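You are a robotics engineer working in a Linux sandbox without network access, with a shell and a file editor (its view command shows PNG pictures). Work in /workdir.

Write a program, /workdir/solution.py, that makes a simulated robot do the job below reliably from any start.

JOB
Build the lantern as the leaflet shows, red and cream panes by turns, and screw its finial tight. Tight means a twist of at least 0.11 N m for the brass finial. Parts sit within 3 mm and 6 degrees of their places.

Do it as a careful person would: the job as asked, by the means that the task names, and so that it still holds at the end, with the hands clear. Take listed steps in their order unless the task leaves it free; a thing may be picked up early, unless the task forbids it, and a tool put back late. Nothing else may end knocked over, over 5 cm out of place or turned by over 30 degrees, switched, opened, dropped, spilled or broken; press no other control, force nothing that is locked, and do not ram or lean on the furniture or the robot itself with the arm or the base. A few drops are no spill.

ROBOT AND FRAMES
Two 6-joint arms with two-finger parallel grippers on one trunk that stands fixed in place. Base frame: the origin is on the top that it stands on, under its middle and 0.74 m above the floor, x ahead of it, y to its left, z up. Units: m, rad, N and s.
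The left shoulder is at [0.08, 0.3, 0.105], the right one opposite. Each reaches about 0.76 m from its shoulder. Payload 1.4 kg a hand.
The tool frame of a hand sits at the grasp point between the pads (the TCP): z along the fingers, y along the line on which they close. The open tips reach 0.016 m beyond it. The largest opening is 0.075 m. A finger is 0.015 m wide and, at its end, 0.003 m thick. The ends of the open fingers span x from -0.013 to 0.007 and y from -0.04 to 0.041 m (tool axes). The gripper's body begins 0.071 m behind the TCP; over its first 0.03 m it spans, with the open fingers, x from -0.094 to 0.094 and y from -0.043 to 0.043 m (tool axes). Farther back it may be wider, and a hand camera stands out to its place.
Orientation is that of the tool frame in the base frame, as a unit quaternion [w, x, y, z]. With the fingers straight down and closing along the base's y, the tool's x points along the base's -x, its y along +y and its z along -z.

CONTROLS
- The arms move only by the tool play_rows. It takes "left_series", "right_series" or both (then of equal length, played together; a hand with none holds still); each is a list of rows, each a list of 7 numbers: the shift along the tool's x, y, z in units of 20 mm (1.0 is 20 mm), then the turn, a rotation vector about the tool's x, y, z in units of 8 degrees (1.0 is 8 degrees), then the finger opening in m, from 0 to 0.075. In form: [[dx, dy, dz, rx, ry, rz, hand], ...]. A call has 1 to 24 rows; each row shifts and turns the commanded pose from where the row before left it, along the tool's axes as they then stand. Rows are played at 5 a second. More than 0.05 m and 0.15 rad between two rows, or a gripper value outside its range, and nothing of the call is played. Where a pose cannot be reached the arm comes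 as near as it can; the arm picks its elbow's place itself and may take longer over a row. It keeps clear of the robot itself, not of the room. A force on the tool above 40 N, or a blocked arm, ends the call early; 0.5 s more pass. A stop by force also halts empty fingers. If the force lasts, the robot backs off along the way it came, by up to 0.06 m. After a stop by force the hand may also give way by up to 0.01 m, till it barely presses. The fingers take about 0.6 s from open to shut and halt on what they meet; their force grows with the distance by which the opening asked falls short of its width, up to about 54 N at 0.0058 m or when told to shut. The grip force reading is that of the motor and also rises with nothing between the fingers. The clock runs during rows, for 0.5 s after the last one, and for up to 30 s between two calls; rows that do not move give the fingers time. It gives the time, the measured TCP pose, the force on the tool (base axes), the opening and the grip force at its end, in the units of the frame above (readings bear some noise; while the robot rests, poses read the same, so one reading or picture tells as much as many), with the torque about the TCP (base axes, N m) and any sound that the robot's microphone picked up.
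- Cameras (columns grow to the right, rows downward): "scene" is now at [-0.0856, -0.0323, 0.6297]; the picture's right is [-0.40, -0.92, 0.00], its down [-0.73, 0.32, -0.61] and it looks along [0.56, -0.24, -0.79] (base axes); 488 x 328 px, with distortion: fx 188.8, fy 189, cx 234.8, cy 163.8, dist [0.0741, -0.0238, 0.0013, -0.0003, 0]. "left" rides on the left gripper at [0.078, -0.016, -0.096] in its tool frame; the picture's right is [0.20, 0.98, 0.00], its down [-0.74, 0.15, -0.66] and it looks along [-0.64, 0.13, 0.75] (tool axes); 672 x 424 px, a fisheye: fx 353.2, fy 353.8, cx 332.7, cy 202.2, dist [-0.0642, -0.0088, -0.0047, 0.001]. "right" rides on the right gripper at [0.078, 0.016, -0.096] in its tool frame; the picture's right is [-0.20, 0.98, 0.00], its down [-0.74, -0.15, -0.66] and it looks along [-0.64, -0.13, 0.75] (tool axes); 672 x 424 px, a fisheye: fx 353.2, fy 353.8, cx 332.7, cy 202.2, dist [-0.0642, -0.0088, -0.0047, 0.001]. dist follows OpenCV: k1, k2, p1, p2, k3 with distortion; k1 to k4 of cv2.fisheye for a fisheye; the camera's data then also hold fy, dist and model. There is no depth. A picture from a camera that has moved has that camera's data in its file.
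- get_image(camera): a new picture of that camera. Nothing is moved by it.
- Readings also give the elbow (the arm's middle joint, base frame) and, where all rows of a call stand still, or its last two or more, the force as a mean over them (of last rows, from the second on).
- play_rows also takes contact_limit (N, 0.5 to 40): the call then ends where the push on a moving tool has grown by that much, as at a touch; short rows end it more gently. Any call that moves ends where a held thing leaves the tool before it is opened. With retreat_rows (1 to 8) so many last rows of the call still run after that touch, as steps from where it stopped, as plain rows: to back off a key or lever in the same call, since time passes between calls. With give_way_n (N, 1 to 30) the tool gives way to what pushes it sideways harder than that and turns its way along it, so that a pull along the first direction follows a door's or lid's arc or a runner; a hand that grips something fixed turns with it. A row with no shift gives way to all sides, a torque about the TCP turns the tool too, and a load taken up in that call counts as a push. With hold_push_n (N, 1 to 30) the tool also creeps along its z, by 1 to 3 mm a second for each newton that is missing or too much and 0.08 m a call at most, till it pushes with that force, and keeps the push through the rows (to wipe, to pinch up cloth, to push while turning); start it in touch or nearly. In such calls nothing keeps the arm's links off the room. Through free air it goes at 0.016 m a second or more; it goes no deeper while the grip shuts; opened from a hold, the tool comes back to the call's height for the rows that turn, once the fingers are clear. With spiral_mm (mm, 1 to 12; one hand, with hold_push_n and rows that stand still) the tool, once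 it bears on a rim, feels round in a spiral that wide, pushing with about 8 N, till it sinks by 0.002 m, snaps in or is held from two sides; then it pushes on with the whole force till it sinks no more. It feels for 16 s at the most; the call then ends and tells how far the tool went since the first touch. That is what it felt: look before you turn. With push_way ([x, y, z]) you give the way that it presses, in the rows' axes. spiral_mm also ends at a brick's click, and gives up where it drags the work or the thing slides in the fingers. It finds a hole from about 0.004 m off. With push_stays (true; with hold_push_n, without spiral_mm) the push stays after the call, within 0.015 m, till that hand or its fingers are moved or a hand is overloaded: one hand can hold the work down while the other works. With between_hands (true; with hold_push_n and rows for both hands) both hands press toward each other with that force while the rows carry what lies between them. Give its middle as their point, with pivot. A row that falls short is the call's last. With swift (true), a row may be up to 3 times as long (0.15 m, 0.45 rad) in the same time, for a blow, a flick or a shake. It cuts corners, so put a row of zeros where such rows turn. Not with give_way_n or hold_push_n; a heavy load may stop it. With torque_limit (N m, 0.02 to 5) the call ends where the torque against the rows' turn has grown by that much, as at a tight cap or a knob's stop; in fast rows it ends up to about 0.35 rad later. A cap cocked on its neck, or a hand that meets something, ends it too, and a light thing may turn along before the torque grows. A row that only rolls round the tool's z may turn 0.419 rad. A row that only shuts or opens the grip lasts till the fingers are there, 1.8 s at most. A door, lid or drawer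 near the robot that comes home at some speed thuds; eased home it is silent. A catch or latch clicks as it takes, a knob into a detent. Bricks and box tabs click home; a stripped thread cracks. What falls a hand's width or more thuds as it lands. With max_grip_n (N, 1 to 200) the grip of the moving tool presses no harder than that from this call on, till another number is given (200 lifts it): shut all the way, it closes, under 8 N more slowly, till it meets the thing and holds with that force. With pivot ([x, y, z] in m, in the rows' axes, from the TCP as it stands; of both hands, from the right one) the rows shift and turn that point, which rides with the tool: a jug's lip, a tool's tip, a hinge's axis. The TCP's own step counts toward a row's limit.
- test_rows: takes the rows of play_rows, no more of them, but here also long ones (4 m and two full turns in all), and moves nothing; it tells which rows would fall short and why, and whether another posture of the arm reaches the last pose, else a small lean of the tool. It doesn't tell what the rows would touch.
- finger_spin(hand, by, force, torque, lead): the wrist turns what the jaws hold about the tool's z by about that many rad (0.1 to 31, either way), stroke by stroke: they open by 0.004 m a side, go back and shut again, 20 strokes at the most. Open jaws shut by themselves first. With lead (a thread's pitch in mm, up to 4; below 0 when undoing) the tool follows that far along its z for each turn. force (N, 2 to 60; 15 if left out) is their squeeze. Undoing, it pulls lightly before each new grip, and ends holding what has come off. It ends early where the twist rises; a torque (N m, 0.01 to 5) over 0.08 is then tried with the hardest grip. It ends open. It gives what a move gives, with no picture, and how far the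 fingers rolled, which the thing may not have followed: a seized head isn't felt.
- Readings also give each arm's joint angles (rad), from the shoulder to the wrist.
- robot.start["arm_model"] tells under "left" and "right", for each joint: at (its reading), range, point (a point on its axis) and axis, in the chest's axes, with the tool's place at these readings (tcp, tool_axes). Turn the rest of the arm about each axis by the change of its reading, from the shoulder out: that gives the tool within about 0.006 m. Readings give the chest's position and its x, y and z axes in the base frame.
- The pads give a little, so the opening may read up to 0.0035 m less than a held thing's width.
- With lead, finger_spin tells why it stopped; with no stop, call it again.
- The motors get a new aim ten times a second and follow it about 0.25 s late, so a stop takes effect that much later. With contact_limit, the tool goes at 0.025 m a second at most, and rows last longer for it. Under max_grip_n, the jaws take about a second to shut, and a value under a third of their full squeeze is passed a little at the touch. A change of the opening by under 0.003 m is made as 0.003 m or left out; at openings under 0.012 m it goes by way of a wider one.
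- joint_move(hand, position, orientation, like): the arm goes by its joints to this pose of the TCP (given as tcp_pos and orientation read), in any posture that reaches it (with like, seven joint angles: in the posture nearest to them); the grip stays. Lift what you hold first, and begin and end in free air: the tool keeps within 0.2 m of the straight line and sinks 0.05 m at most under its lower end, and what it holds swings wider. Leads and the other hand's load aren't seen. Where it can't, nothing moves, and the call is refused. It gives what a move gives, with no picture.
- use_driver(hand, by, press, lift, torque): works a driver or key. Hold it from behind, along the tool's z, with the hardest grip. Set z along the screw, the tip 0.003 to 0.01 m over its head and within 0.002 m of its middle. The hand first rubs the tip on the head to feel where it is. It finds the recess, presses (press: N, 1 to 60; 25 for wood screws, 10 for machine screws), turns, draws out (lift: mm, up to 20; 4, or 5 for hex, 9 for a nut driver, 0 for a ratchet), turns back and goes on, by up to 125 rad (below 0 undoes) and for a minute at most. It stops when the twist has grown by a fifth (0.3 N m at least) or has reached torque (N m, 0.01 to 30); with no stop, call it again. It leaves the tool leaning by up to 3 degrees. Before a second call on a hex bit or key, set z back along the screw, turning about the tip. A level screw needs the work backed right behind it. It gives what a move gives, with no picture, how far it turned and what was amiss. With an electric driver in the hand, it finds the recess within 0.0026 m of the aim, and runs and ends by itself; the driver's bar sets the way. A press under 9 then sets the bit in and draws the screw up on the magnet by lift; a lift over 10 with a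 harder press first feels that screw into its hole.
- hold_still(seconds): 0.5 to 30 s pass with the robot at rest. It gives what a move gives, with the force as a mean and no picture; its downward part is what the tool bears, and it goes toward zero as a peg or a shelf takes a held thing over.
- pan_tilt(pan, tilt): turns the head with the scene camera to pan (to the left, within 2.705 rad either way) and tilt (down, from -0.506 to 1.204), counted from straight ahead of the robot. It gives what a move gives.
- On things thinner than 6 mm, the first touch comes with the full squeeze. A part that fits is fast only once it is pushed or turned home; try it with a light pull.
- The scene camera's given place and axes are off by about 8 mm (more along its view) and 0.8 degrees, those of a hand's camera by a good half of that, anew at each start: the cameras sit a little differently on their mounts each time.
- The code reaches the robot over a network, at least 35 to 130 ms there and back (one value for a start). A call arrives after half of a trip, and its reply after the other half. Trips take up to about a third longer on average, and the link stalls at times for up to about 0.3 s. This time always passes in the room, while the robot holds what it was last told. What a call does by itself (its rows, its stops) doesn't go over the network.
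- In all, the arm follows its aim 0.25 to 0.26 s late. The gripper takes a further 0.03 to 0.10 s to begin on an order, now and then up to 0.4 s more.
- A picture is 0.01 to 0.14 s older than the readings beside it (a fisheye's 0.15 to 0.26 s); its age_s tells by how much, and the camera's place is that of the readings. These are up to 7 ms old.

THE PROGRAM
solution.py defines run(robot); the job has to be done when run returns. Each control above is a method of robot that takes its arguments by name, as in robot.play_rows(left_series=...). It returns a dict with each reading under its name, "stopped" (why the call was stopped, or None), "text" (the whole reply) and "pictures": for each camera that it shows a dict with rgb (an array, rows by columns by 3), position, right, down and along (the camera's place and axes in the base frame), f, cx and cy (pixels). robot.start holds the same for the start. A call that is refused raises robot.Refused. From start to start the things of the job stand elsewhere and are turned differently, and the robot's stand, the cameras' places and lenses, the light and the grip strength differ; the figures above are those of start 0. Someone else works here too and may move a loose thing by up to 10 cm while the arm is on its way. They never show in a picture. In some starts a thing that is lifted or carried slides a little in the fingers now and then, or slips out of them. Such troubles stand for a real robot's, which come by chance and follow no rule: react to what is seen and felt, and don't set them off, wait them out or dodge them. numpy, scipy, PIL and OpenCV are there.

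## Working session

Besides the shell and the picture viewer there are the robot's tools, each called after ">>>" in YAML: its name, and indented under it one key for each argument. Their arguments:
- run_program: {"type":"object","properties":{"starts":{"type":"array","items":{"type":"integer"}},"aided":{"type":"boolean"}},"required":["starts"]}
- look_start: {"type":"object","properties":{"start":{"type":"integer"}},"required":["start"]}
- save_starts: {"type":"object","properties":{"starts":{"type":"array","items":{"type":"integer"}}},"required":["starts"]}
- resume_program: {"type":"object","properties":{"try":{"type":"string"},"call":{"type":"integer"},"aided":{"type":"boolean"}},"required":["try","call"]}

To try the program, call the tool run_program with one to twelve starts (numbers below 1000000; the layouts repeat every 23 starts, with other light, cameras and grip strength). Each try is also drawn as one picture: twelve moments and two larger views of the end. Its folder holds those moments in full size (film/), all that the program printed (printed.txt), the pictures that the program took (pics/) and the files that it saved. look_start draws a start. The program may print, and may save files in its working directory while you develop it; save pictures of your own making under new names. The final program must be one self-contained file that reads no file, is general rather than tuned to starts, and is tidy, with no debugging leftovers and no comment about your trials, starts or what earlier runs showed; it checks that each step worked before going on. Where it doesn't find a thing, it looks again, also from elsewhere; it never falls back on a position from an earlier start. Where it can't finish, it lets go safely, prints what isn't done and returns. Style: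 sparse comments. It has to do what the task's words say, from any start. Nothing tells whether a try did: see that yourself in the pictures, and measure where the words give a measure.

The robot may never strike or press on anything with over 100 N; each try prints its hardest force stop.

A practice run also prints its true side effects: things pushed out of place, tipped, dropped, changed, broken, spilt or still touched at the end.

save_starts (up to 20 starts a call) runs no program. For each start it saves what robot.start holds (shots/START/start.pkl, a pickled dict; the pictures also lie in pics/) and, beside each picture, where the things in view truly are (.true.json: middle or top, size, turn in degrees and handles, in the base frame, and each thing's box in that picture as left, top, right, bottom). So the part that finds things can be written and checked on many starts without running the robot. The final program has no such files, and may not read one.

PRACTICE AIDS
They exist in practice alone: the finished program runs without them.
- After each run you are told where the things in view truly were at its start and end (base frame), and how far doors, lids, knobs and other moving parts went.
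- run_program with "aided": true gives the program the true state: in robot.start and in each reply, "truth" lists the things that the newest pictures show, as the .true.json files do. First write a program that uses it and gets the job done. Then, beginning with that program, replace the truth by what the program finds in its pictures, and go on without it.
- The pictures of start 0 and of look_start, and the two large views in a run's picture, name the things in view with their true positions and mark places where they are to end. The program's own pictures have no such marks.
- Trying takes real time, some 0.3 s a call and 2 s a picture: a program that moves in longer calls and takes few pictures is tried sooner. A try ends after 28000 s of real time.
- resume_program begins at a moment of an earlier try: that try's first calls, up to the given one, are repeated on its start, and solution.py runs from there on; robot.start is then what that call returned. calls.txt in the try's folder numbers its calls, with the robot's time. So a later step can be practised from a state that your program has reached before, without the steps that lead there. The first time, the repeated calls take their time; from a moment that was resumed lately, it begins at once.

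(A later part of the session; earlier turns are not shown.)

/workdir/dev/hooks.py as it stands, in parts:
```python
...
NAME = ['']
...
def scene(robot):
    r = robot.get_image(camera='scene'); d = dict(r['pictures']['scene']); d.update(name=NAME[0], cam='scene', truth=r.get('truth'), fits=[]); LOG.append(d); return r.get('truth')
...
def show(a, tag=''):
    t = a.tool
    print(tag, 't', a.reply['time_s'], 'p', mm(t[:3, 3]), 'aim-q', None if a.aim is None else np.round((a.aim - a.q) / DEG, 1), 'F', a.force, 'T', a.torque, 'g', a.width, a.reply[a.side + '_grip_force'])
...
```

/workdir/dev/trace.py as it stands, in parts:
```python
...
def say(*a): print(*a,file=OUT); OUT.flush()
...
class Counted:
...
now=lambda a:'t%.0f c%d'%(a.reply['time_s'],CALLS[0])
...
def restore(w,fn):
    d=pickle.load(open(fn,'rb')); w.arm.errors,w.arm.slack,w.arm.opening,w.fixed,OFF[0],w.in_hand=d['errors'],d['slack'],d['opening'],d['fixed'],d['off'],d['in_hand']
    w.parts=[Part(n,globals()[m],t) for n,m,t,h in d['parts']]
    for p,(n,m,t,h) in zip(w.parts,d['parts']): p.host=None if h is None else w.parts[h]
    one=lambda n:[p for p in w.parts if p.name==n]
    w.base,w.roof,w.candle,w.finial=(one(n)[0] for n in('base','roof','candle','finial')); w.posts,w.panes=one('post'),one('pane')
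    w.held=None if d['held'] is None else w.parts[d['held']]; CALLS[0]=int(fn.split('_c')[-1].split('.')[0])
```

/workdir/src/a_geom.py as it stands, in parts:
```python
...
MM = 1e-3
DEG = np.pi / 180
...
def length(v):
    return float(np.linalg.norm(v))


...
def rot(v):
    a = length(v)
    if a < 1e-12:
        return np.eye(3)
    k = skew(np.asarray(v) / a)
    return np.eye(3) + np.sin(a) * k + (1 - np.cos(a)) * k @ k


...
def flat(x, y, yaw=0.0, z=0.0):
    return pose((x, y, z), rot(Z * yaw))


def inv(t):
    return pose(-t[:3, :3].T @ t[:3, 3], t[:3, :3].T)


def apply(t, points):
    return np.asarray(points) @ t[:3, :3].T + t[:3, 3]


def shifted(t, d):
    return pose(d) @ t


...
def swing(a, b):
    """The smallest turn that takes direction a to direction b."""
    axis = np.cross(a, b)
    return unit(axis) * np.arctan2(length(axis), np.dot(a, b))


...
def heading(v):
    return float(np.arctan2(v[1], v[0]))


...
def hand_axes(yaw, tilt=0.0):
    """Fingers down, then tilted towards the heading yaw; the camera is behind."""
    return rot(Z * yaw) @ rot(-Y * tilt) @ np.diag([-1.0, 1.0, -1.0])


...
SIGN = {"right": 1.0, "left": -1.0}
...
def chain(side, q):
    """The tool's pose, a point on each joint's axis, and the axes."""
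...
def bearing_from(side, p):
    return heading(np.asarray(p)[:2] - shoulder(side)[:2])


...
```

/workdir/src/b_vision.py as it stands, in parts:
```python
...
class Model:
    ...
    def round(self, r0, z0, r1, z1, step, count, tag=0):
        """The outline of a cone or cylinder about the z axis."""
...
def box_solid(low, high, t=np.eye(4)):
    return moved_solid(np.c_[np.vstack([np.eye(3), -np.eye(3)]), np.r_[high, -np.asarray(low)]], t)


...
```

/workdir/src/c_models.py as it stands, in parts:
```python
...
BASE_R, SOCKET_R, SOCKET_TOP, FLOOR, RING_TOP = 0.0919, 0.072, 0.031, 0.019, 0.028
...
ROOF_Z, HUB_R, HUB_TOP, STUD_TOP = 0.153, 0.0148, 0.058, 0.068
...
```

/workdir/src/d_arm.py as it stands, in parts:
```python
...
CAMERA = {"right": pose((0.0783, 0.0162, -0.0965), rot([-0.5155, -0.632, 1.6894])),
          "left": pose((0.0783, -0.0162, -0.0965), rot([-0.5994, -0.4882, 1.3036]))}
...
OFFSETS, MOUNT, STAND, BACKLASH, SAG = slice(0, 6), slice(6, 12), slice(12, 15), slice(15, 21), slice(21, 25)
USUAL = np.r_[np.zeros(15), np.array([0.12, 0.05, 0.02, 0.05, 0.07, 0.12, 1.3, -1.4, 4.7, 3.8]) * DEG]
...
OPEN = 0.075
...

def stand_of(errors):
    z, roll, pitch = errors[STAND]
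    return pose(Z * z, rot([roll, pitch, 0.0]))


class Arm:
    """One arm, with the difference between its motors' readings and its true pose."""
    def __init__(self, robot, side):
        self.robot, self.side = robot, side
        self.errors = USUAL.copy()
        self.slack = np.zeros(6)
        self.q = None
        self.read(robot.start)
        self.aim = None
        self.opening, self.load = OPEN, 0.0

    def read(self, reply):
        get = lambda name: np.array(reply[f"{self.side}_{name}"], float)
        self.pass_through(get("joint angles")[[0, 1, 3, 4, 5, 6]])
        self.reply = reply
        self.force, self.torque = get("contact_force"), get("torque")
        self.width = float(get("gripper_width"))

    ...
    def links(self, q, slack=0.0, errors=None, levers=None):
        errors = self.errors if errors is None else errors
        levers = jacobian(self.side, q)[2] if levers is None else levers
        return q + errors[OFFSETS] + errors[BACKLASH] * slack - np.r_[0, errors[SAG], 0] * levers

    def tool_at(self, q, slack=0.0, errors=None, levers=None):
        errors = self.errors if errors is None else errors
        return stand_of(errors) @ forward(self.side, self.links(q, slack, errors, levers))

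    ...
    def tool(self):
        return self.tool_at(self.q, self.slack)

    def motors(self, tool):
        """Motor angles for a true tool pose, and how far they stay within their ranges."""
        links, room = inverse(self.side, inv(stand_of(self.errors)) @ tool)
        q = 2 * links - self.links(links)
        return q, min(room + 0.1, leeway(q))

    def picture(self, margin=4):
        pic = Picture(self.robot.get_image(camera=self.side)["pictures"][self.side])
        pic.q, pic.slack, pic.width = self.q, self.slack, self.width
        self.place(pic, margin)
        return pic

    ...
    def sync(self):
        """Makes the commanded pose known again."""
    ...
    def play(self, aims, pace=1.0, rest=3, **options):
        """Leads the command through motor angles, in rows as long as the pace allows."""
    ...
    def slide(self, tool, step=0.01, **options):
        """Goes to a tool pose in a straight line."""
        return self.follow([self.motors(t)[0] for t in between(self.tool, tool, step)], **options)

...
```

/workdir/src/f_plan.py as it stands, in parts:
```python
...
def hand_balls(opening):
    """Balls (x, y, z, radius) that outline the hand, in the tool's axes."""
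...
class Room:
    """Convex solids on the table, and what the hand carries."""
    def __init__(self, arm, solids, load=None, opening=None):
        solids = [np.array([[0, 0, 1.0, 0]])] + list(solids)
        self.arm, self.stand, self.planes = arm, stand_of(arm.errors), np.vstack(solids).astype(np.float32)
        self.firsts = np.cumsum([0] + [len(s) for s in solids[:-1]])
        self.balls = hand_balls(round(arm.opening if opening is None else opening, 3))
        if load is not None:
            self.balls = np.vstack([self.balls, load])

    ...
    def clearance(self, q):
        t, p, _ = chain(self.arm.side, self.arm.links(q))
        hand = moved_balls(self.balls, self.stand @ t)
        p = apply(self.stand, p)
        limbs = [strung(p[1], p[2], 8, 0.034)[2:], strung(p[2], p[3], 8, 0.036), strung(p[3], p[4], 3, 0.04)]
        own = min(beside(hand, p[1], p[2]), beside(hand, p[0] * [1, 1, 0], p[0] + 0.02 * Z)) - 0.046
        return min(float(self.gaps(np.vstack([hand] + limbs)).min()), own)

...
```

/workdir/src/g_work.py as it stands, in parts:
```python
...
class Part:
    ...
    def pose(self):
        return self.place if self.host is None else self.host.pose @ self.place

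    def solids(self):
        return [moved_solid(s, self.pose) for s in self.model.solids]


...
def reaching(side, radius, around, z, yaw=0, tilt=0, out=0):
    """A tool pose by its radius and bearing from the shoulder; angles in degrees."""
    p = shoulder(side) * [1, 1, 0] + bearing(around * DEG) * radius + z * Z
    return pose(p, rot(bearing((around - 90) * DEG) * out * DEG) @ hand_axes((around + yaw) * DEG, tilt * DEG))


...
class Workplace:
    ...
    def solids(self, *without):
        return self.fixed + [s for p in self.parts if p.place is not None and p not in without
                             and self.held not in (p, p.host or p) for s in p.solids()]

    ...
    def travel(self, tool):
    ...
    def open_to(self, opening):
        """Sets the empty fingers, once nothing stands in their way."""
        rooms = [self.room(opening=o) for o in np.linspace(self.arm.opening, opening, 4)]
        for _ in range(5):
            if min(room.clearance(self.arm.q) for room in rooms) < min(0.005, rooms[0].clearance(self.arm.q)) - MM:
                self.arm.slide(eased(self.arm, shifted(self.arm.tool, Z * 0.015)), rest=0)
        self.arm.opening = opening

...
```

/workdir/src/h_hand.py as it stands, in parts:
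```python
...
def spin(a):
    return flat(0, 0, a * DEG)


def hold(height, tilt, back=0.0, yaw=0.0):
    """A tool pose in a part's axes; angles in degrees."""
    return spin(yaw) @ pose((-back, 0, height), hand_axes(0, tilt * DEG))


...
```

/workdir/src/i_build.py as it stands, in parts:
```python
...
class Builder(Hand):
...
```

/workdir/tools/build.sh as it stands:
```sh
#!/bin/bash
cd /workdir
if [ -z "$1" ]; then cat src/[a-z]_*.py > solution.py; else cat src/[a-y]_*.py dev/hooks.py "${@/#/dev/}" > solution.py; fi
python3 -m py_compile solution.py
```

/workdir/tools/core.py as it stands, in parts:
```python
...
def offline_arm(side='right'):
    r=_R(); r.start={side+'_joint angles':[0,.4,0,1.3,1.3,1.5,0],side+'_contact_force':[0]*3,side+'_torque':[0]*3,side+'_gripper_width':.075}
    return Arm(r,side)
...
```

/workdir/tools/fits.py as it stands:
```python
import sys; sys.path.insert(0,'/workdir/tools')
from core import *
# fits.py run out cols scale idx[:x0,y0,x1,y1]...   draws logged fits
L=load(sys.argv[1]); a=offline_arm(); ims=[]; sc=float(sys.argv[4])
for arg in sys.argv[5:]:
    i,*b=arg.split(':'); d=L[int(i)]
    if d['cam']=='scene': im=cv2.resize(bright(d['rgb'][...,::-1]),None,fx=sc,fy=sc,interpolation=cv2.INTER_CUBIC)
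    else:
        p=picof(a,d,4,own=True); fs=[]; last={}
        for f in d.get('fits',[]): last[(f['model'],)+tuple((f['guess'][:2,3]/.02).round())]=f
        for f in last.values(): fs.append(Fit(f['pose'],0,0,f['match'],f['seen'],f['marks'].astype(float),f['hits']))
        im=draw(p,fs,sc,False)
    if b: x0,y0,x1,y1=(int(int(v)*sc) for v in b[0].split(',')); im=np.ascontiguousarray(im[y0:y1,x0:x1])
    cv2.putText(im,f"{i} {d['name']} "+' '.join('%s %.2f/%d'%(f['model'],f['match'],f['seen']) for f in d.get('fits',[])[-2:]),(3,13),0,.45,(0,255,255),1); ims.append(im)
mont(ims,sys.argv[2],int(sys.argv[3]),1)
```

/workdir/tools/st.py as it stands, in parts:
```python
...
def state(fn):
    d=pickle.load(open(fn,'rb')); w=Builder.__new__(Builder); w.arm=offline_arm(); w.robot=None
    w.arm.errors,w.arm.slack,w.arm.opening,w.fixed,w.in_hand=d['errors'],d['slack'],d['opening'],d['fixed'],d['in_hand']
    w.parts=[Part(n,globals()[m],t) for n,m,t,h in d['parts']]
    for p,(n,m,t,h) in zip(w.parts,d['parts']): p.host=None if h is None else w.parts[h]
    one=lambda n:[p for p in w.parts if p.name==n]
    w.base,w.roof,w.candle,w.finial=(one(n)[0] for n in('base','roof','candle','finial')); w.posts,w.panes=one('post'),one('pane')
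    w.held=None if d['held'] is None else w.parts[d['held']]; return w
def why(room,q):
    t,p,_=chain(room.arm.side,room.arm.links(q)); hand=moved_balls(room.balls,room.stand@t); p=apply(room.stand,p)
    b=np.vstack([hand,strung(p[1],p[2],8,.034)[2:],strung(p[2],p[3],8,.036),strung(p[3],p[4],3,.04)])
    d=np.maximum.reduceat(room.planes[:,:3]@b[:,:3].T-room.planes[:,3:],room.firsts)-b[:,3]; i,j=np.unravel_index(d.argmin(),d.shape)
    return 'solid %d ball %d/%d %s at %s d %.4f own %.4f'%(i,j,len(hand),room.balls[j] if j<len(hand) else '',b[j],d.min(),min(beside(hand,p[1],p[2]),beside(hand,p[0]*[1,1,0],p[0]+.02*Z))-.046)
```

>>> resume_program:
  try: "025_start0"
  call: 735
  aided: true

```text
start 0: the program ran to its end; ended at 1425 s after 203 calls; force stops 0; side effects: none; picture: runs/026_start0/film.png
truly, at the start (base frame, m): lantern base middle [0.372, -0.174, 0.016], turned 179.0 degrees; electric candle middle [0.133, -0.448, 0.033], turned -54.0 degrees; lantern post middle [0.207, 0.069, 0.075], turned -90.0 degrees; red silk pane middle [0.227, -0.382, 0.069], turned -90.0 degrees; lantern post middle [0.207, 0.023, 0.075], turned -90.0 degrees; cream silk pane middle [0.362, -0.382, 0.069], turned -90.0 degrees; lantern post middle [0.207, -0.023, 0.075], turned -90.0 degrees; red silk pane middle [0.272, -0.382, 0.069], turned -90.0 degrees; lantern post middle [0.253, 0.069, 0.075], turned -90.0 degrees; cream silk pane middle [0.407, -0.382, 0.069], turned -90.0 degrees; lantern post middle [0.253, 0.023, 0.075], turned -90.0 degrees; red silk pane middle [0.317, -0.382, 0.069], turned -90.0 degrees; lantern post middle [0.253, -0.023, 0.075], turned -90.0 degrees; cream silk pane middle [0.452, -0.382, 0.069],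 turned -90.0 degrees; lantern roof middle [0.37, 0.024, 0.034], turned -95.0 degrees; brass finial middle [0.34, -0.464, 0.012], turned -85.0 degrees
truly, at the end (base frame, m): lantern base middle [0.324, -0.198, 0.016], turned -158.0 degrees; lantern post middle [0.273, -0.148, 0.092], turned -168.0 degrees; lantern post middle [0.342, -0.128, 0.092], turned -123.0 degrees; red silk pane middle [0.304, -0.143, 0.084], turned 22.0 degrees; lantern post middle [0.256, -0.218, 0.092], turned -149.0 degrees; red silk pane middle [0.287, -0.243, 0.084], turned -38.0 degrees; cream silk pane middle [0.266, -0.188, 0.084], turned 82.0 degrees; lantern roof middle [0.326, -0.199, 0.188], turned -110.0 degrees; brass finial middle [0.326, -0.199, 0.233], turned 1.0 degrees; model leg middle [0.223, 0.348, 0.033], turned -90.0 degrees; model leg middle [0.271, 0.348, 0.033], turned -90.0 degrees; stone plinth middle [0.285, 0.533, 0.008], turned -90.0 degrees; model leg middle [0.319, 0.348, 0.033], turned -90.0 degrees; model leg middle [0.367, 0.348, 0.033], turned -90.0 degrees; model armrest middle [0.255, 0.284, 0.02], turned 0.0 degrees; long apron middle [0.4, 0.533, 0.016], turned -90.0 degrees
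   [resume 1349.7] stopped in row 4 (right hand): the held thing left the tool; the commanded pose is now the measured one stopped in row 4 (right hand): the held thing left the tool; the commanded pose is now the measured one
   [resume 1371.6] stopped in row 16 (right hand): the held thing left the tool; the commanded pose is now the measured one stopped in row 16 (right hand): the held thing left the tool; the commanded pose is now the measured one
t1424 c938
```

```bash
cd /workdir; cat runs/026_start0/trace.txt | cut -c1-260
```

```text
base [0.324, -0.198] -158.0 | po5 [ 0 -7  0] 7 | pa2 [-3 -1  0] 2 | po4 [ 1 -7  0] 7 | po3 [ 0 -6  0] 6 | pa4 [ 0 -4  1] 4 | po0 [-1 -8  0] 7 | po1 [-1 -7  0] 6 | pa0 [-3 -2  0] 3 | pa5 [ 0 -4  2] 4 | roof [ -2.  -1. 188.] yaw -11 tilt 0
0 roof 0.73 [  0.9  -0.1   0.8   0.    0.2 -11.5] gap 5.94 0.65 [([0.325, -0.196, 0.238], 135.0, 0), ([0.325, -0.196, 0.188], -109.0, 0)]
   end [1.  0.4 5.9] lean 0.3 yaw -45.1 lag [ 0.3  0.6 -0.7  0.8  0.6  1. ] F [ 0.1 -2.3 -2.1] T [-0.01 -0.01  0.07] 0.0244 t965 c746 
1 roof 0.78 [ -0.6  -3.6   0.7  -0.    0.2 -11.4] gap 5.70 0.63 [([0.325, -0.2, 0.238], 36.0, 0), ([0.325, -0.2, 0.188], -109.0, 0)]
   end [1.3 2.8 4.8] lean 0.5 yaw -43.4 lag [ 0.2  0.8 -1.1  1.6  1.   1. ] F [ 0.3 -1.5 -2.2] T [0.07 0.05 0.05] 0.0252 t986 c754 
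2 roof 0.75 [-1.5 -4.6  0.9 -0.1  0.1 -9.8] gap 5.47 0.63 [([0.324, -0.201, 0.238], -61.0, 0), ([0.324, -0.201, 0.188], -108.0, 0)]
   end [0.5 2.4 4.2] lean 0.5 yaw -43.4 lag [ 0.3  0.7 -0.9  1.1  1.3  1. ] F [-0.5 -1.5 -2. ] T [ 0.09 -0.01  0.1 ] 0.0255 t1008 c762 
3 roof 0.72 [ -0.7  -6.3   0.5  -0.1   0.1 -10. ] gap 5.26 0.59 [([0.326, -0.202, 0.237], -159.0, 0), ([0.326, -0.202, 0.188], -108.0, 0)]
   end [1.4 2.6 4.9] lean 0.3 yaw -43.1 lag [ 0.2  0.6 -0.7  1.2  1.   1. ] F [-0.5 -1.7 -1.6] T [0.03 0.09 0.08] 0.0247 t1029 c770 
base [0.324, -0.198] -158.0 | po5 [-2 -8  0] 7 | po4 [-1 -9  0] 9 | pa4 [-3 -3  1] 5 | po0 [-1 -7  0] 6 | pa1 [ 4 -5  2] 5 | po1 [ 0 -7  0] 6 | pa0 [-4 -1  0] 4 | po2 [ 0 -8  0] 7 | pa5 [-4 -2  1] 4 | roof [ -1.   3. 188.] yaw -13 tilt 0
4 roof 0.72 [ -1.   -5.7   0.3  -0.1   0.4 -11.7] gap 4.79 0.59 [([0.326, -0.201, 0.237], 103.0, 0), ([0.326, -0.201, 0.188], -110.0, 0)]
   end [1.3 2.1 4.1] lean 0.3 yaw -43.3 lag [ 0.3  0.6 -0.8  1.2  1.1  1.2] F [ 0.2 -1.1 -0.4] T [-0.04  0.    0.07] 0.0239 t1049 c778 
5 roof 0.73 [  1.4  -5.3   0.8   0.    0.2 -11.8] gap 4.53 0.63 [([0.328, -0.201, 0.237], 2.0, 0), ([0.328, -0.201, 0.188], -110.0, 0)]
   end [1.6 0.5 3.5] lean 0.3 yaw -43.5 lag [ 0.6  0.7 -1.   1.4  1.2  1.7] F [ 1.  -2.  -2.3] T [0.04 0.05 0.1 ] 0.0239 t1072 c787 
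6 roof 0.71 [  0.7  -5.9   0.4  -0.    0.3 -11.3] gap 4.35 0.63 [([0.327, -0.201, 0.236], -90.0, 0), ([0.327, -0.201, 0.188], -109.0, 0)]
   end [0.7 0.7 3.4] lean 0.2 yaw -43.5 lag [ 0.3  0.8 -1.   1.2  0.8  1.2] F [-0.7 -1.7 -0.5] T [0.01 0.03 0.09] 0.0239 t1094 c795 
7 roof 0.70 [  0.5  -4.9   0.5  -0.    0.3 -12.4] gap 4.14 0.64 [([0.327, -0.2, 0.236], 179.0, 0), ([0.327, -0.2, 0.188], -111.0, 0)]
   end [2.1 1.7 4.2] lean 0.3 yaw -43.4 lag [ 0.2  0.8 -1.   1.6  0.6  1.4] F [-0.6 -2.7  1.1] T [0.   0.05 0.09] 0.0247 t1115 c803 
base [0.324, -0.198] -158.0 | po5 [-3 -7  0] 7 | po4 [-1 -9  0] 9 | pa4 [-4 -4  2] 5 | po0 [-3 -4  0] 4 | pa1 [ 4 -2  1] 4 | po1 [ 0 -4  0] 3 | pa0 [-4 -1  0] 4 | po2 [ 2 -6  0] 6 | pa5 [-3 -3  1] 4 | roof [ -4.   4. 188.] yaw -11 tilt 0
8 roof 0.70 [  2.8  -5.4   0.7   0.    0.2 -10.9] gap 3.68 0.63 [([0.329, -0.2, 0.236], 81.0, 0), ([0.329, -0.2, 0.188], -109.0, 0)]
   end [1.4 1.5 3.2] lean 0.3 yaw -43.2 lag [ 0.1  1.  -1.3  1.7  0.6  1.6] F [ 0.1 -2.1 -1.1] T [-0.02  0.12  0.04] 0.0252 t1140 c817 
9 roof 0.70 [  4.3  -5.7   0.8  -0.    0.2 -11.2] gap 3.54 0.60 [([0.33, -0.2, 0.236], -18.0, 0), ([0.33, -0.2, 0.188], -109.0, 0)]
   end [ 0.9 -0.5  3.1] lean 0.4 yaw -43.8 lag [ 0.5  0.8 -0.9  1.1  0.8  1.5] F [-0.1 -1.2 -2.3] T [-0.01  0.    0.04] 0.0252 t1163 c827 
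10 roof 0.71 [  4.5  -7.    0.7  -0.    0.2 -10.2] gap 3.15 0.56 [([0.331, -0.201, 0.235], -117.0, 0), ([0.331, -0.201, 0.188], -108.0, 0)]
   end [ 0.3 -0.5  2.7] lean 0.1 yaw -43.1 lag [ 0.5  1.2 -1.3  1.4  1.   1.6] F [-0.9 -2.2 -1.2] T [0.01 0.09 0.06] 0.0247 t1185 c836 
11 roof 0.70 [ 4.6 -7.1  0.5  0.1  0.2 -9.5] gap 2.86 0.62 [([0.331, -0.202, 0.235], 144.0, 0), ([0.331, -0.201, 0.188], -107.0, 0)]
   end [0.6 1.6 2. ] lean 0.2 yaw -42.7 lag [ 0.3  1.  -1.2  1.5  1.1  1.4] F [-0.7 -1.9  0.7] T [-0.01 -0.01  0.08] 0.0239 t1206 c843 
base [0.324, -0.198] -158.0 | po5 [-4 -6  0] 7 | po4 [ 0 -9  0] 8 | pa4 [-4 -4  2] 6 | po0 [-3 -3  0] 4 | pa1 [-4  0  0] 4 | po1 [ 0 -1  0] 1 | pa0 [-4 -1  0] 4 | po2 [ 3 -4  0] 4 | pa5 [-2 -3  1] 3 | roof [ -7.   5. 188.] yaw -8 tilt 0
12 roof 0.71 [ 5.3 -6.   0.6  0.1  0.1 -8.3] gap 2.41 0.59 [([0.331, -0.2, 0.235], 45.0, 0), ([0.331, -0.2, 0.188], -106.0, 0)]
   end [0.3 2.  1. ] lean 0.4 yaw -43.3 lag [ 0.2  0.7 -0.9  1.   1.1  0.9] F [-1.  -3.1 -2.6] T [0.12 0.04 0.06] 0.0247 t1227 c852 
13 roof 0.68 [ 6.5 -5.5  0.5  0.1  0.2 -8.2] gap 2.08 0.70 [([0.332, -0.199, 0.235], -54.0, 0), ([0.332, -0.199, 0.188], -106.0, 0)]
   end [1.4 1.3 2.5] lean 0.4 yaw -43.6 lag [ 0.   0.6 -0.7  1.1  0.4  1.3] F [-0.5 -1.  -2.1] T [ 0.   -0.04  0.07] 0.0252 t1249 c861 
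14 roof 0.62 [ 0.4 -0.8 -0.4 -0.   0.2 -0.3] gap 2.01 0.50 [([0.324, -0.198, 0.234], -147.0, 0), ([0.324, -0.198, 0.187], -99.0, 0)]
   end [2.1 1.1 3.6] lean 0.5 yaw -44.0 lag [ 0.3  1.1 -1.   1.7  0.7  1.6] F [-0.1 -1.  -1. ] T [-0.03  0.08  0.07] 0.0252 t1272 c870 
15 roof 0.70 [ -0.   -1.9   0.4   0.    0.3 -11.6] gap 1.43 0.57 [([0.325, -0.198, 0.234], 114.0, 0), ([0.325, -0.198, 0.188], -110.0, 0)]
   end [2.2 0.7 2.9] lean 0.3 yaw -43.9 lag [ 0.4  0.9 -0.8  1.6  0.8  1.8] F [-0.9 -2.   0.1] T [-0.03  0.01  0.05] 0.025 t1294 c879 
base [0.324, -0.198] -158.0 | po5 [ 0 -9  0] 8 | po4 [ 0 -9  0] 8 | pa4 [-4 -2  0] 4 | po0 [-2 -8  0] 7 | pa1 [-4 -1  0] 4 | po1 [ 0 -7  0] 6 | pa0 [-4 -1  0] 4 | po2 [ 0 -7  0] 6 | pa5 [-1 -5  2] 4 | roof [ -2.   1. 188.] yaw -13 tilt 0
16 roof 0.67 [ -0.6  -2.1   1.1   0.1   0.1 -12.4] gap 1.15 0.56 [([0.325, -0.198, 0.234], 15.0, 0), ([0.325, -0.198, 0.188], -110.0, 0)]
   end [1.  1.3 0.9] lean 0.3 yaw -44.0 lag [ 0.5  0.7 -0.8  1.2  1.2  1.5] F [-0.7 -1.2 -2.4] T [-0.04 -0.02  0.07] 0.0242 t1314 c887 
17 roof 0.66 [  0.3  -1.6   0.9   0.1   0.1 -12.6] gap 0.66 0.53 [([0.325, -0.198, 0.234], -84.0, 0), ([0.325, -0.198, 0.188], -111.0, 0)]
   end [-0.8  1.5  1.5] lean 0.4 yaw -43.9 lag [ 0.1  0.8 -0.6  0.7  1.1  1.5] F [-0.3 -1.1 -2.1] T [-0.04  0.03  0.12] 0.0239 t1336 c896 
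18 roof 0.66 [  0.4  -2.8   0.9   0.1   0.2 -15. ] gap 0.69 0.56 [([0.326, -0.198, 0.233], -179.0, 0), ([0.326, -0.198, 0.188], -113.0, 0)]
   end [-3.2  1.9  2.2] lean 0.3 yaw 47.2 lag [0. 0. 0. 0. 0. 0.] F [ 2.4 -0.9  0.6] T [ 0.1  -0.05  0.06] 0.0239 t1350 c904 stopped in row 4 (right hand): the held thing left the tool; the commanded pose is now the measured one
19 roof 0.66 [-0.4 -0.7 -0.1  0.1  0.2 -0.9] gap 0.82 0.63 [([0.324, -0.198, 0.233], -168.0, 0), ([0.324, -0.198, 0.187], -99.0, 0)]
   end [-1.6  0.7  4.2] lean 1.0 yaw 16.8 lag [0. 0. 0. 0. 0. 0.] F [ 0.7 -0.5  0.9] T [0.   0.01 0.04] 0.0252 t1372 c913 stopped in row 16 (right hand): the held thing left the tool; the commanded pose is now the measured one
base [0.324, -0.198] -158.0 | po5 [ 0 -5  0] 4 | po4 [-2 -5  0] 5 | pa4 [-3  0  0] 4 | po0 [ 2 -7  0] 6 | pa1 [-4 -2  0] 4 | po1 [ 1 -8  0] 7 | pa0 [-4 -1  0] 4 | po2 [-1 -8  0] 8 | pa5 [ 0 -1  0] 1 | roof [  4.   1. 188.] yaw -11 tilt 0
20 roof 0.62 [-2.7 -1.9  0.3  0.   0.2 -6. ] gap 0.85 0.63 [([0.322, -0.2, 0.233], -177.0, 0), ([0.322, -0.2, 0.187], -104.0, 0)]
   end [2.4 0.4 3.3] lean 0.7 yaw -44.1 lag [ 0.2  0.9 -0.8  1.5  0.3  1.6] F [-0.9 -0.4  0.4] T [-0.11  0.12  0.09] 0.0237 t1397 c925 
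21 roof 0.69 [ -1.   -3.    0.8   0.1   0.1 -11.3] gap 0.18 0.48 [([0.324, -0.2, 0.233], 90.0, 0), ([0.324, -0.2, 0.188], -109.0, 0)]
   end [0.8 0.7 1. ] lean 0.2 yaw -43.8 lag [ 0.5  0.8 -0.6  1.   1.1  1.5] F [-0.5 -1.9 -0.8] T [-0.03  0.07  0.06] 0.0237 t1422 c935 
base [0.324, -0.198] -158.0 | po5 [-1 -8  0] 7 | po4 [ 0 -8  0] 8 | pa4 [-4 -2  0] 4 | po0 [-1 -7  0] 6 | pa1 [-3 -1  0] 4 | po1 [ 0 -6  0] 5 | pa0 [-4 -1  0] 4 | po2 [ 1 -7  0] 6 | pa5 [-4 -2  0] 3 | roof [ -1.   2. 188.] yaw -12 tilt 0
```

```bash
cd /workdir; grep -il -E "click|sound|thud|crack" runs/*/printed.txt runs/*/trace.txt 2>/dev/null; grep -h -i -E "click|sound|thud|crack" runs/*/printed.txt | cut -c1-200 | sort | uniq -c | head; grep -n -o -E "hold_push_n=[0-9.a-z]+" runs/*/solution.py | sort | uniq | head -20; python3 tools/fits.py 26 /workdir/view/a.png 5 1.8 0:230,130,430,424 21:230,130,430,424 23:230,130,430,424 24:230,130,430,424 27:230,130,430,424
```

```text
runs/012_start0/solution.py:1444:hold_push_n=push
runs/013_start16/solution.py:1449:hold_push_n=5
runs/014_start16/solution.py:1458:hold_push_n=5
runs/015_start0/solution.py:1512:hold_push_n=6
```

View /workdir/runs/026_start0/film.png

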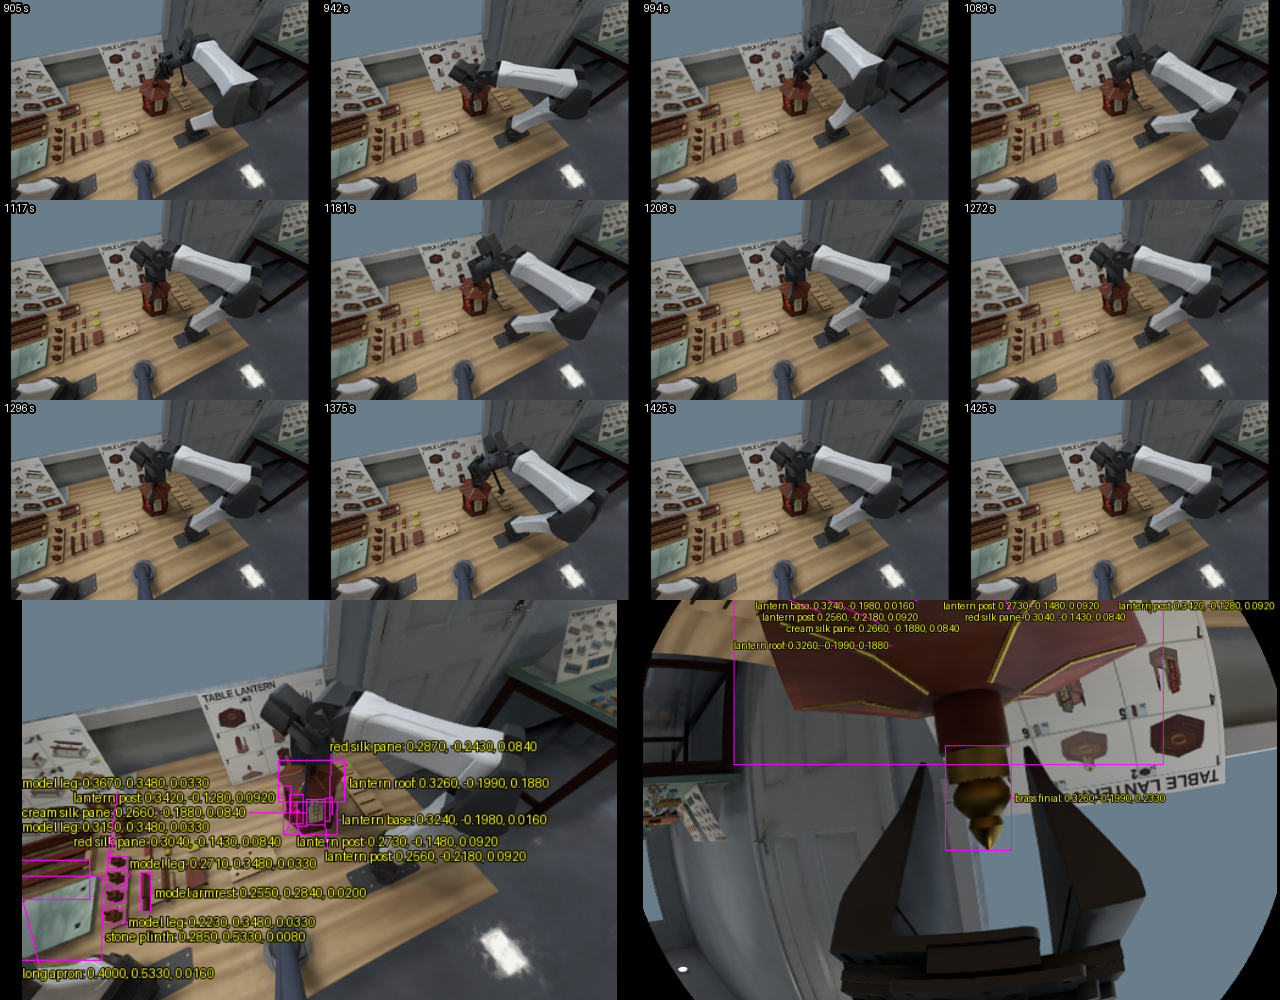

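```bash
cd /workdir; cat > dev/p7.py <<'E'
def probe(robot):
    robot=Counted(robot); w=Builder(robot); NAME[0]='resume'; a=w.arm
    restore(w,'/workdir/runs/021_start0/state_c104.pkl'); a.opening=0.0
    def T():
        a.play([],rest=2); a.picture(); return [(t['name'],t['centre'],t['tilt']) for t in a.truth if t['name'] in('lantern base','lantern post') and t['centre'][1]<-.1]
    a.sync(); show(a,'start'); print(T())
    down=(a.tool[:3,:3].T@-Z).tolist()
    for F in (12,28):
        a.play([],rest=24,hold_push_n=F,push_way=down); show(a,'pushed %d'%F)
    a.sync(); print(T())
    a.slide(shifted(a.tool,Z*.008),pace=.1,step=.002); show(a,'pulled'); print(T())
E
tools/build.sh trace.py p7.py
```

```text
(no output)
```

>>> resume_program:
  try: "021_start0"
  call: 133
  aided: true

```text
start 0: the program ran to its end; ended at 224 s after 11 calls; force stops 0; side effects: ln post2 is still touched; picture: runs/027_start0/film.png
truly, at the start (base frame, m): lantern base middle [0.372, -0.174, 0.016], turned 179.0 degrees; electric candle middle [0.133, -0.448, 0.033], turned -54.0 degrees; lantern post middle [0.207, 0.069, 0.075], turned -90.0 degrees; red silk pane middle [0.227, -0.382, 0.069], turned -90.0 degrees; lantern post middle [0.207, 0.023, 0.075], turned -90.0 degrees; cream silk pane middle [0.362, -0.382, 0.069], turned -90.0 degrees; lantern post middle [0.207, -0.023, 0.075], turned -90.0 degrees; red silk pane middle [0.272, -0.382, 0.069], turned -90.0 degrees; lantern post middle [0.253, 0.069, 0.075], turned -90.0 degrees; cream silk pane middle [0.407, -0.382, 0.069], turned -90.0 degrees; lantern post middle [0.253, 0.023, 0.075], turned -90.0 degrees; red silk pane middle [0.317, -0.382, 0.069], turned -90.0 degrees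; lantern post middle [0.253, -0.023, 0.075], turned -90.0 degrees; cream silk pane middle [0.452, -0.382, 0.069], turned -90.0 degrees; lantern roof middle [0.37, 0.024, 0.034], turned -95.0 degrees; brass finial middle [0.34, -0.464, 0.012], turned -85.0 degrees
truly, at the end (base frame, m): lantern base middle [0.324, -0.198, 0.016], turned -158.0 degrees; electric candle middle [0.324, -0.198, 0.051], turned 88.0 degrees; lantern post middle [0.207, 0.069, 0.075], turned -90.0 degrees; red silk pane middle [0.227, -0.382, 0.069], turned -90.0 degrees; lantern post middle [0.207, 0.023, 0.075], turned -90.0 degrees; cream silk pane middle [0.362, -0.382, 0.069], turned -90.0 degrees; lantern post middle [0.4, -0.166, 0.095], turned -146.0 degrees; red silk pane middle [0.272, -0.382, 0.069], turned -90.0 degrees; lantern post middle [0.253, 0.069, 0.075], turned -90.0 degrees; cream silk pane middle [0.407, -0.382, 0.069], turned -90.0 degrees; lantern post middle [0.253, 0.023, 0.075], turned -90.0 degrees; red silk pane middle [0.317, -0.382, 0.069], turned -90.0 degrees; lantern post middle [0.253, -0.023, 0.075], turned -90.0 degrees; cream silk pane middle [0.452, -0.382, 0.069], turned -90.0 degrees; lantern roof middle [0.37, 0.024, 0.034], turned -95.0 degrees; lantern leaflet middle [0.632, -0.193, 0.133], turned -89.0 degrees
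start t 205.8 p [ 378.1 -171.4  151.8] aim-q [-0.1 -0.1 -0.1 -0.1 -0.   0. ] F [ 0.1 -0.2  0.1] T [0.   0.02 0.02] g 0.0117 44.3
[('lantern base', [0.324, -0.198, 0.016], 0), ('lantern post', [0.389, -0.17, 0.092], 0)]
pushed 12 t 212.3 p [ 375.5 -172.4  150.1] aim-q [-0.1  2.2 -3.6  2.7 -0.   0. ] F [ 1.   0.1 13.3] T [-0.13  0.23  0.  ] g 0.0117 43.7
pushed 28 t 217.7 p [ 393.3 -165.3  139.9] aim-q [ -0.1   5.7 -11.   14.6  -0.1  -0.1] F [-5.  -1.  28.4] T [-0.1   0.41 -0.08] g 0.0117 44.6
[('lantern base', [0.324, -0.198, 0.016], 0), ('lantern post', [0.4, -0.167, 0.092], 9)]
pulled t 222.4 p [ 394.4 -165.1  150.9] aim-q [-0.2  0.6 -2.2  1.6  0.  -0.8] F [-3.7 -1.2 -5.3] T [ 0.15 -0.28 -0.03] g 0.0117 44.4
[('lantern base', [0.324, -0.198, 0.016], 0), ('lantern post', [0.4, -0.166, 0.095], 9)]
```

```bash
cd /workdir; python3 - <<'E'
p='src/d_arm.py'; s=open(p).read()
s=s.replace('''def stand_of(errors):
    z, roll, pitch = errors[STAND]
    return pose(Z * z, rot([roll, pitch, 0.0]))


''','')
s=s.replace('''        self.errors = USUAL.copy()
''','''        self.errors, self.origin = USUAL.copy(), np.eye(4)
''')
s=s.replace('''    def tool_at(self, q, slack=0.0, errors=None, levers=None):
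        errors = self.errors if errors is None else errors
        return stand_of(errors) @ forward''','''    def stand(self, errors=None):
        z, roll, pitch = (self.errors if errors is None else errors)[STAND]
        return self.origin @ pose(Z * z, rot([roll, pitch, 0.0]))

    def tool_at(self, q, slack=0.0, errors=None, levers=None):
        return self.stand(errors) @ forward''')
s=s.replace("inv(stand_of(self.errors))","inv(self.stand())")
s=s.replace('''    def picture(self, margin=4):''','''    def bulk(self, margin):
        """Boxes around the arm's links and its hand."""
        t, p, _ = chain(self.side, self.links(self.q))
        t, p, spread = self.stand() @ t, apply(self.stand(), p), self.width / 2 + 0.027
        boxes = [((-0.094, -0.045, -0.2), (0.102, 0.045, -0.06), t), ((-0.094, -spread, -0.06), (0.007, spread, -0.03), t),
                 ((-0.05, 0.011 - spread, -0.03), (0.007, spread - 0.011, 0.016), t)]
        boxes += [((-0.04, -0.04, -0.04), (0.04, 0.04, length(b - a) + 0.04), pose(a, rot(swing(Z, b - a))))
                  for a, b in zip(p[1:], p[2:5])]
        return [box_solid(np.subtract(low, margin), np.add(high, margin), t) for low, high, t in boxes]

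    def picture(self, margin=4):''')
open(p,'w').write(s)
p='src/f_plan.py'; s=open(p).read()
s=s.replace("stand_of(arm.errors)","arm.stand()")
s=s.replace('''        self.balls = hand_balls(round(arm.opening if opening is None else opening, 3))''','''        self.balls = hand_balls(round(arm.opening if opening is None else opening, 3)) * [1, SIGN[arm.side], 1, 1]''')
open(p,'w').write(s)
E
cd tools; cat > t33.py <<'E'
from st import *
w=state('/workdir/runs/022_start0/state_c660.pkl'); a=w.arm; L=offline_arm('left')
w.fixed=w.fixed[:-1]
def pinch(k,roll,back=0,depth=.010,down=0):
    t=w.roof.pose@spin(30+60*k)@pose((BASE_R*np.cos(30*DEG)+.016-depth+back,0,.016),hand_axes(np.pi,(90-down)*DEG))
    return t@spin(roll)
room=Room(L,w.solids(),None,.025)
for k in range(6):
  for roll in(90,-90):
    t=pinch(k,roll); q,s=L.motors(t)
    if s>0: print(k,roll,'dir %.0f'%(heading(-t[:3,2])/DEG),(q/DEG).round(),'%.2f'%s,why(room,q),'cam',(t@CAMERA['left'])[:3,3],[ '%.2f'%L.motors(pinch(k,roll,b))[1] for b in(.04,.08,.12,.16)])
top=apply(w.roof.pose,Z*HUB_TOP); out=bearing_from('right',top)
for k in range(6):
  for roll in(90,-90):
    q,s=L.motors(pinch(k,roll))
    if s<0.05: continue
    L.q=q; L.width=.005
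    for t in(36,44,52,64):
        r=Room(a,L.bulk(0),None,.042)
        print(k,roll,t,[int(r.clearance(a.motors(flat(top[0],top[1],out+y*DEG,top[2])@hold(.016,t,.006))[0])/MM) for y in range(55,-56,-10)])
E
python3 t33.py
```

```text
1 90 dir 112 [ 68.  11. 144. -66.  89. -90.] 0.39 solid 76 ball 121/270 [-0.005  -0.0152  0.016   0.    ] at [ 0.2804 -0.1375  0.1535  0.    ] d 0.0047 own 0.1798 cam [ 0.3159 -0.0021  0.1526] ['0.36', '0.23', '0.09', '-0.03']
1 -90 dir 112 [ 52.  13. 141. -65.  73.  90.] 0.40 solid 76 ball 3/270 [-0.005   0.0152  0.016   0.    ] at [ 0.2897 -0.1338  0.1535  0.    ] d 0.0047 own 0.1879 cam [ 0.1704 -0.0603  0.1843] ['0.37', '0.30', '0.17', '0.05']
2 90 dir 172 [ 91.  46.  86. -44. 172. -92.] 0.10 solid 80 ball 121/270 [-0.005  -0.0152  0.016   0.    ] at [ 0.2414 -0.1953  0.1533  0.    ] d 0.0047 own 0.1728 cam [ 0.1418 -0.0969  0.1518] ['0.02', '-1.92', '-1.80', '-1.79']
2 -90 dir 172 [ 89.  31. 114. -57. 171.  88.] 0.13 solid 80 ball 2/270 [0.007  0.0152 0.016  0.    ] at [ 0.2411 -0.1972  0.1533  0.    ] d 0.0047 own 0.2263 cam [ 0.1195 -0.2519  0.1842] ['0.03', '-1.23', '-1.16', '-1.19']
1 90 36 [48, 46, 44, 43, 42, 43, 41, 39, 39, 37, 26, 26]
1 90 44 [48, 46, 44, 43, 42, 42, 41, 40, 24, 24, 19, 8]
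1 90 52 [48, 45, 44, 43, 43, 42, 40, 40, 24, 6, 6, 6]
1 90 64 [47, 45, 44, 43, 43, 40, 39, 37, 25, 7, -8, -20]
1 -90 36 [48, 46, 44, 43, 42, 43, 41, 39, 39, 37, 26, 26]
1 -90 44 [48, 46, 44, 43, 42, 42, 41, 40, 39, 35, 19, 8]
1 -90 52 [48, 45, 44, 43, 43, 42, 40, 40, 39, 35, 19, 6]
1 -90 64 [47, 45, 44, 43, 43, 40, 39, 37, 37, 37, 21, 8]
2 90 36 [3, 4, 5, 7, 8, 9, 9, 9, 7, 5, 2, 0]
2 90 44 [4, 6, 7, 9, 11, 8, 8, 8, 8, 8, 6, 1]
2 90 52 [5, 6, 8, 6, 6, 5, -3, -8, -9, -7, 0, 2]
2 90 64 [5, 6, 7, 7, -8, -20, -20, -20, -20, -3, 2, 3]
2 -90 36 [-4, -3, -2, 0, 0, 1, 1, 1, 0, -2, -5, -8]
2 -90 44 [-3, -1, 0, 1, 3, 4, 6, 6, 5, 2, -1, -6]
2 -90 52 [-2, -1, 0, 2, 5, 5, -3, -8, -9, -7, 0, -5]
2 -90 64 [-1, -1, 0, 1, 6, 8, 0, -7, -20, -20, -20, -16]
```

```bash
cd /workdir; cat >> dev/fin.py <<'E'
def pinch(w,k,roll,back=0,depth=.010):
    return w.roof.pose@spin(30+60*k)@pose((BASE_R*np.cos(30*DEG)+.016-depth+back,0,.016),hand_axes(np.pi,90*DEG))@spin(roll)
E
cat > dev/p8.py <<'E'
def probe(robot):
    robot=Counted(robot); w=Builder(robot); NAME[0]='left'; a=w.arm
    restore(w,'/workdir/runs/022_start0/state_c660.pkl'); w.fixed=w.fixed[:-1]; keep=list(w.fixed)
    L=Arm(robot,'left')
    try:
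        w.fixed=keep+L.bulk(.04); w.open_to(OPEN); w.travel(reaching('right',.24,-25,.2,0,15))
        w.fixed=keep+a.bulk(.02); w.arm=L; L.play([],rest=2); L.picture(18)
        for roll in(-90,90):
            for back in(.11,.07):
                w.travel(pinch(w,1,roll,back)); L.picture(18)
            w.travel(pinch(w,1,roll,.11))
        scene(robot); w.arm=a; w.fixed=keep
    except Exception as e:
        print('TROUBLE',NAME[0],repr(e)); say(traceback.format_exc()); scene(robot); w.arm.picture()
    print(now(w.arm))
E
tools/build.sh trace.py fin.py p8.py; sed -i 's/p=picof(a,d,4,own=True)/p=picof(offline_arm(d["cam"]),d,4,own=True)/' tools/fits.py
```

```text
(no output)
```

>>> resume_program:
  try: "022_start0"
  call: 660
  aided: true

```text
start 0: the program ran to its end; ended at 870 s after 17 calls; force stops 0; side effects: none; picture: runs/028_start0/film.png
truly, at the start (base frame, m): lantern base middle [0.372, -0.174, 0.016], turned 179.0 degrees; electric candle middle [0.133, -0.448, 0.033], turned -54.0 degrees; lantern post middle [0.207, 0.069, 0.075], turned -90.0 degrees; red silk pane middle [0.227, -0.382, 0.069], turned -90.0 degrees; lantern post middle [0.207, 0.023, 0.075], turned -90.0 degrees; cream silk pane middle [0.362, -0.382, 0.069], turned -90.0 degrees; lantern post middle [0.207, -0.023, 0.075], turned -90.0 degrees; red silk pane middle [0.272, -0.382, 0.069], turned -90.0 degrees; lantern post middle [0.253, 0.069, 0.075], turned -90.0 degrees; cream silk pane middle [0.407, -0.382, 0.069], turned -90.0 degrees; lantern post middle [0.253, 0.023, 0.075], turned -90.0 degrees; red silk pane middle [0.317, -0.382, 0.069], turned -90.0 degrees; lantern post middle [0.253, -0.023, 0.075], turned -90.0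 degrees; cream silk pane middle [0.452, -0.382, 0.069], turned -90.0 degrees; lantern roof middle [0.37, 0.024, 0.034], turned -95.0 degrees; brass finial middle [0.34, -0.464, 0.012], turned -85.0 degrees
truly, at the end (base frame, m): lantern base middle [0.324, -0.198, 0.016], turned -158.0 degrees; electric candle middle [0.323, -0.198, 0.051], turned 88.0 degrees; lantern post middle [0.267, -0.154, 0.092], turned -128.0 degrees; red silk pane middle [0.386, -0.207, 0.084], turned 82.0 degrees; lantern post middle [0.333, -0.127, 0.092], turned -128.0 degrees; cream silk pane middle [0.361, -0.148, 0.084], turned -39.0 degrees; lantern post middle [0.39, -0.171, 0.092], turned -143.0 degrees; red silk pane middle [0.299, -0.14, 0.084], turned 22.0 degrees; lantern post middle [0.257, -0.225, 0.092], turned -124.0 degrees; cream silk pane middle [0.347, -0.256, 0.084], turned 22.0 degrees; lantern post middle [0.314, -0.269, 0.092], turned -157.0 degrees; red silk pane middle [0.285, -0.247, 0.084], turned -38.0 degrees; lantern post middle [0.38, -0.242, 0.092], turned -158.0 degrees; cream silk pane middle [0.262, -0.19, 0.084], turned 82.0 degrees; lantern roof middle [0.324, -0.198, 0.187], turned -98.0 degrees; brass finial middle [0.34, -0.464, 0.012], turned -85.0 degrees
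t849 c677
```

```bash
cd /workdir; cat runs/028_start0/trace.txt | cut -c1-200; python3 tools/fits.py 28 /workdir/view/a.png 3 1 0 1 2 3 4 5
```

```text
(no output)
```

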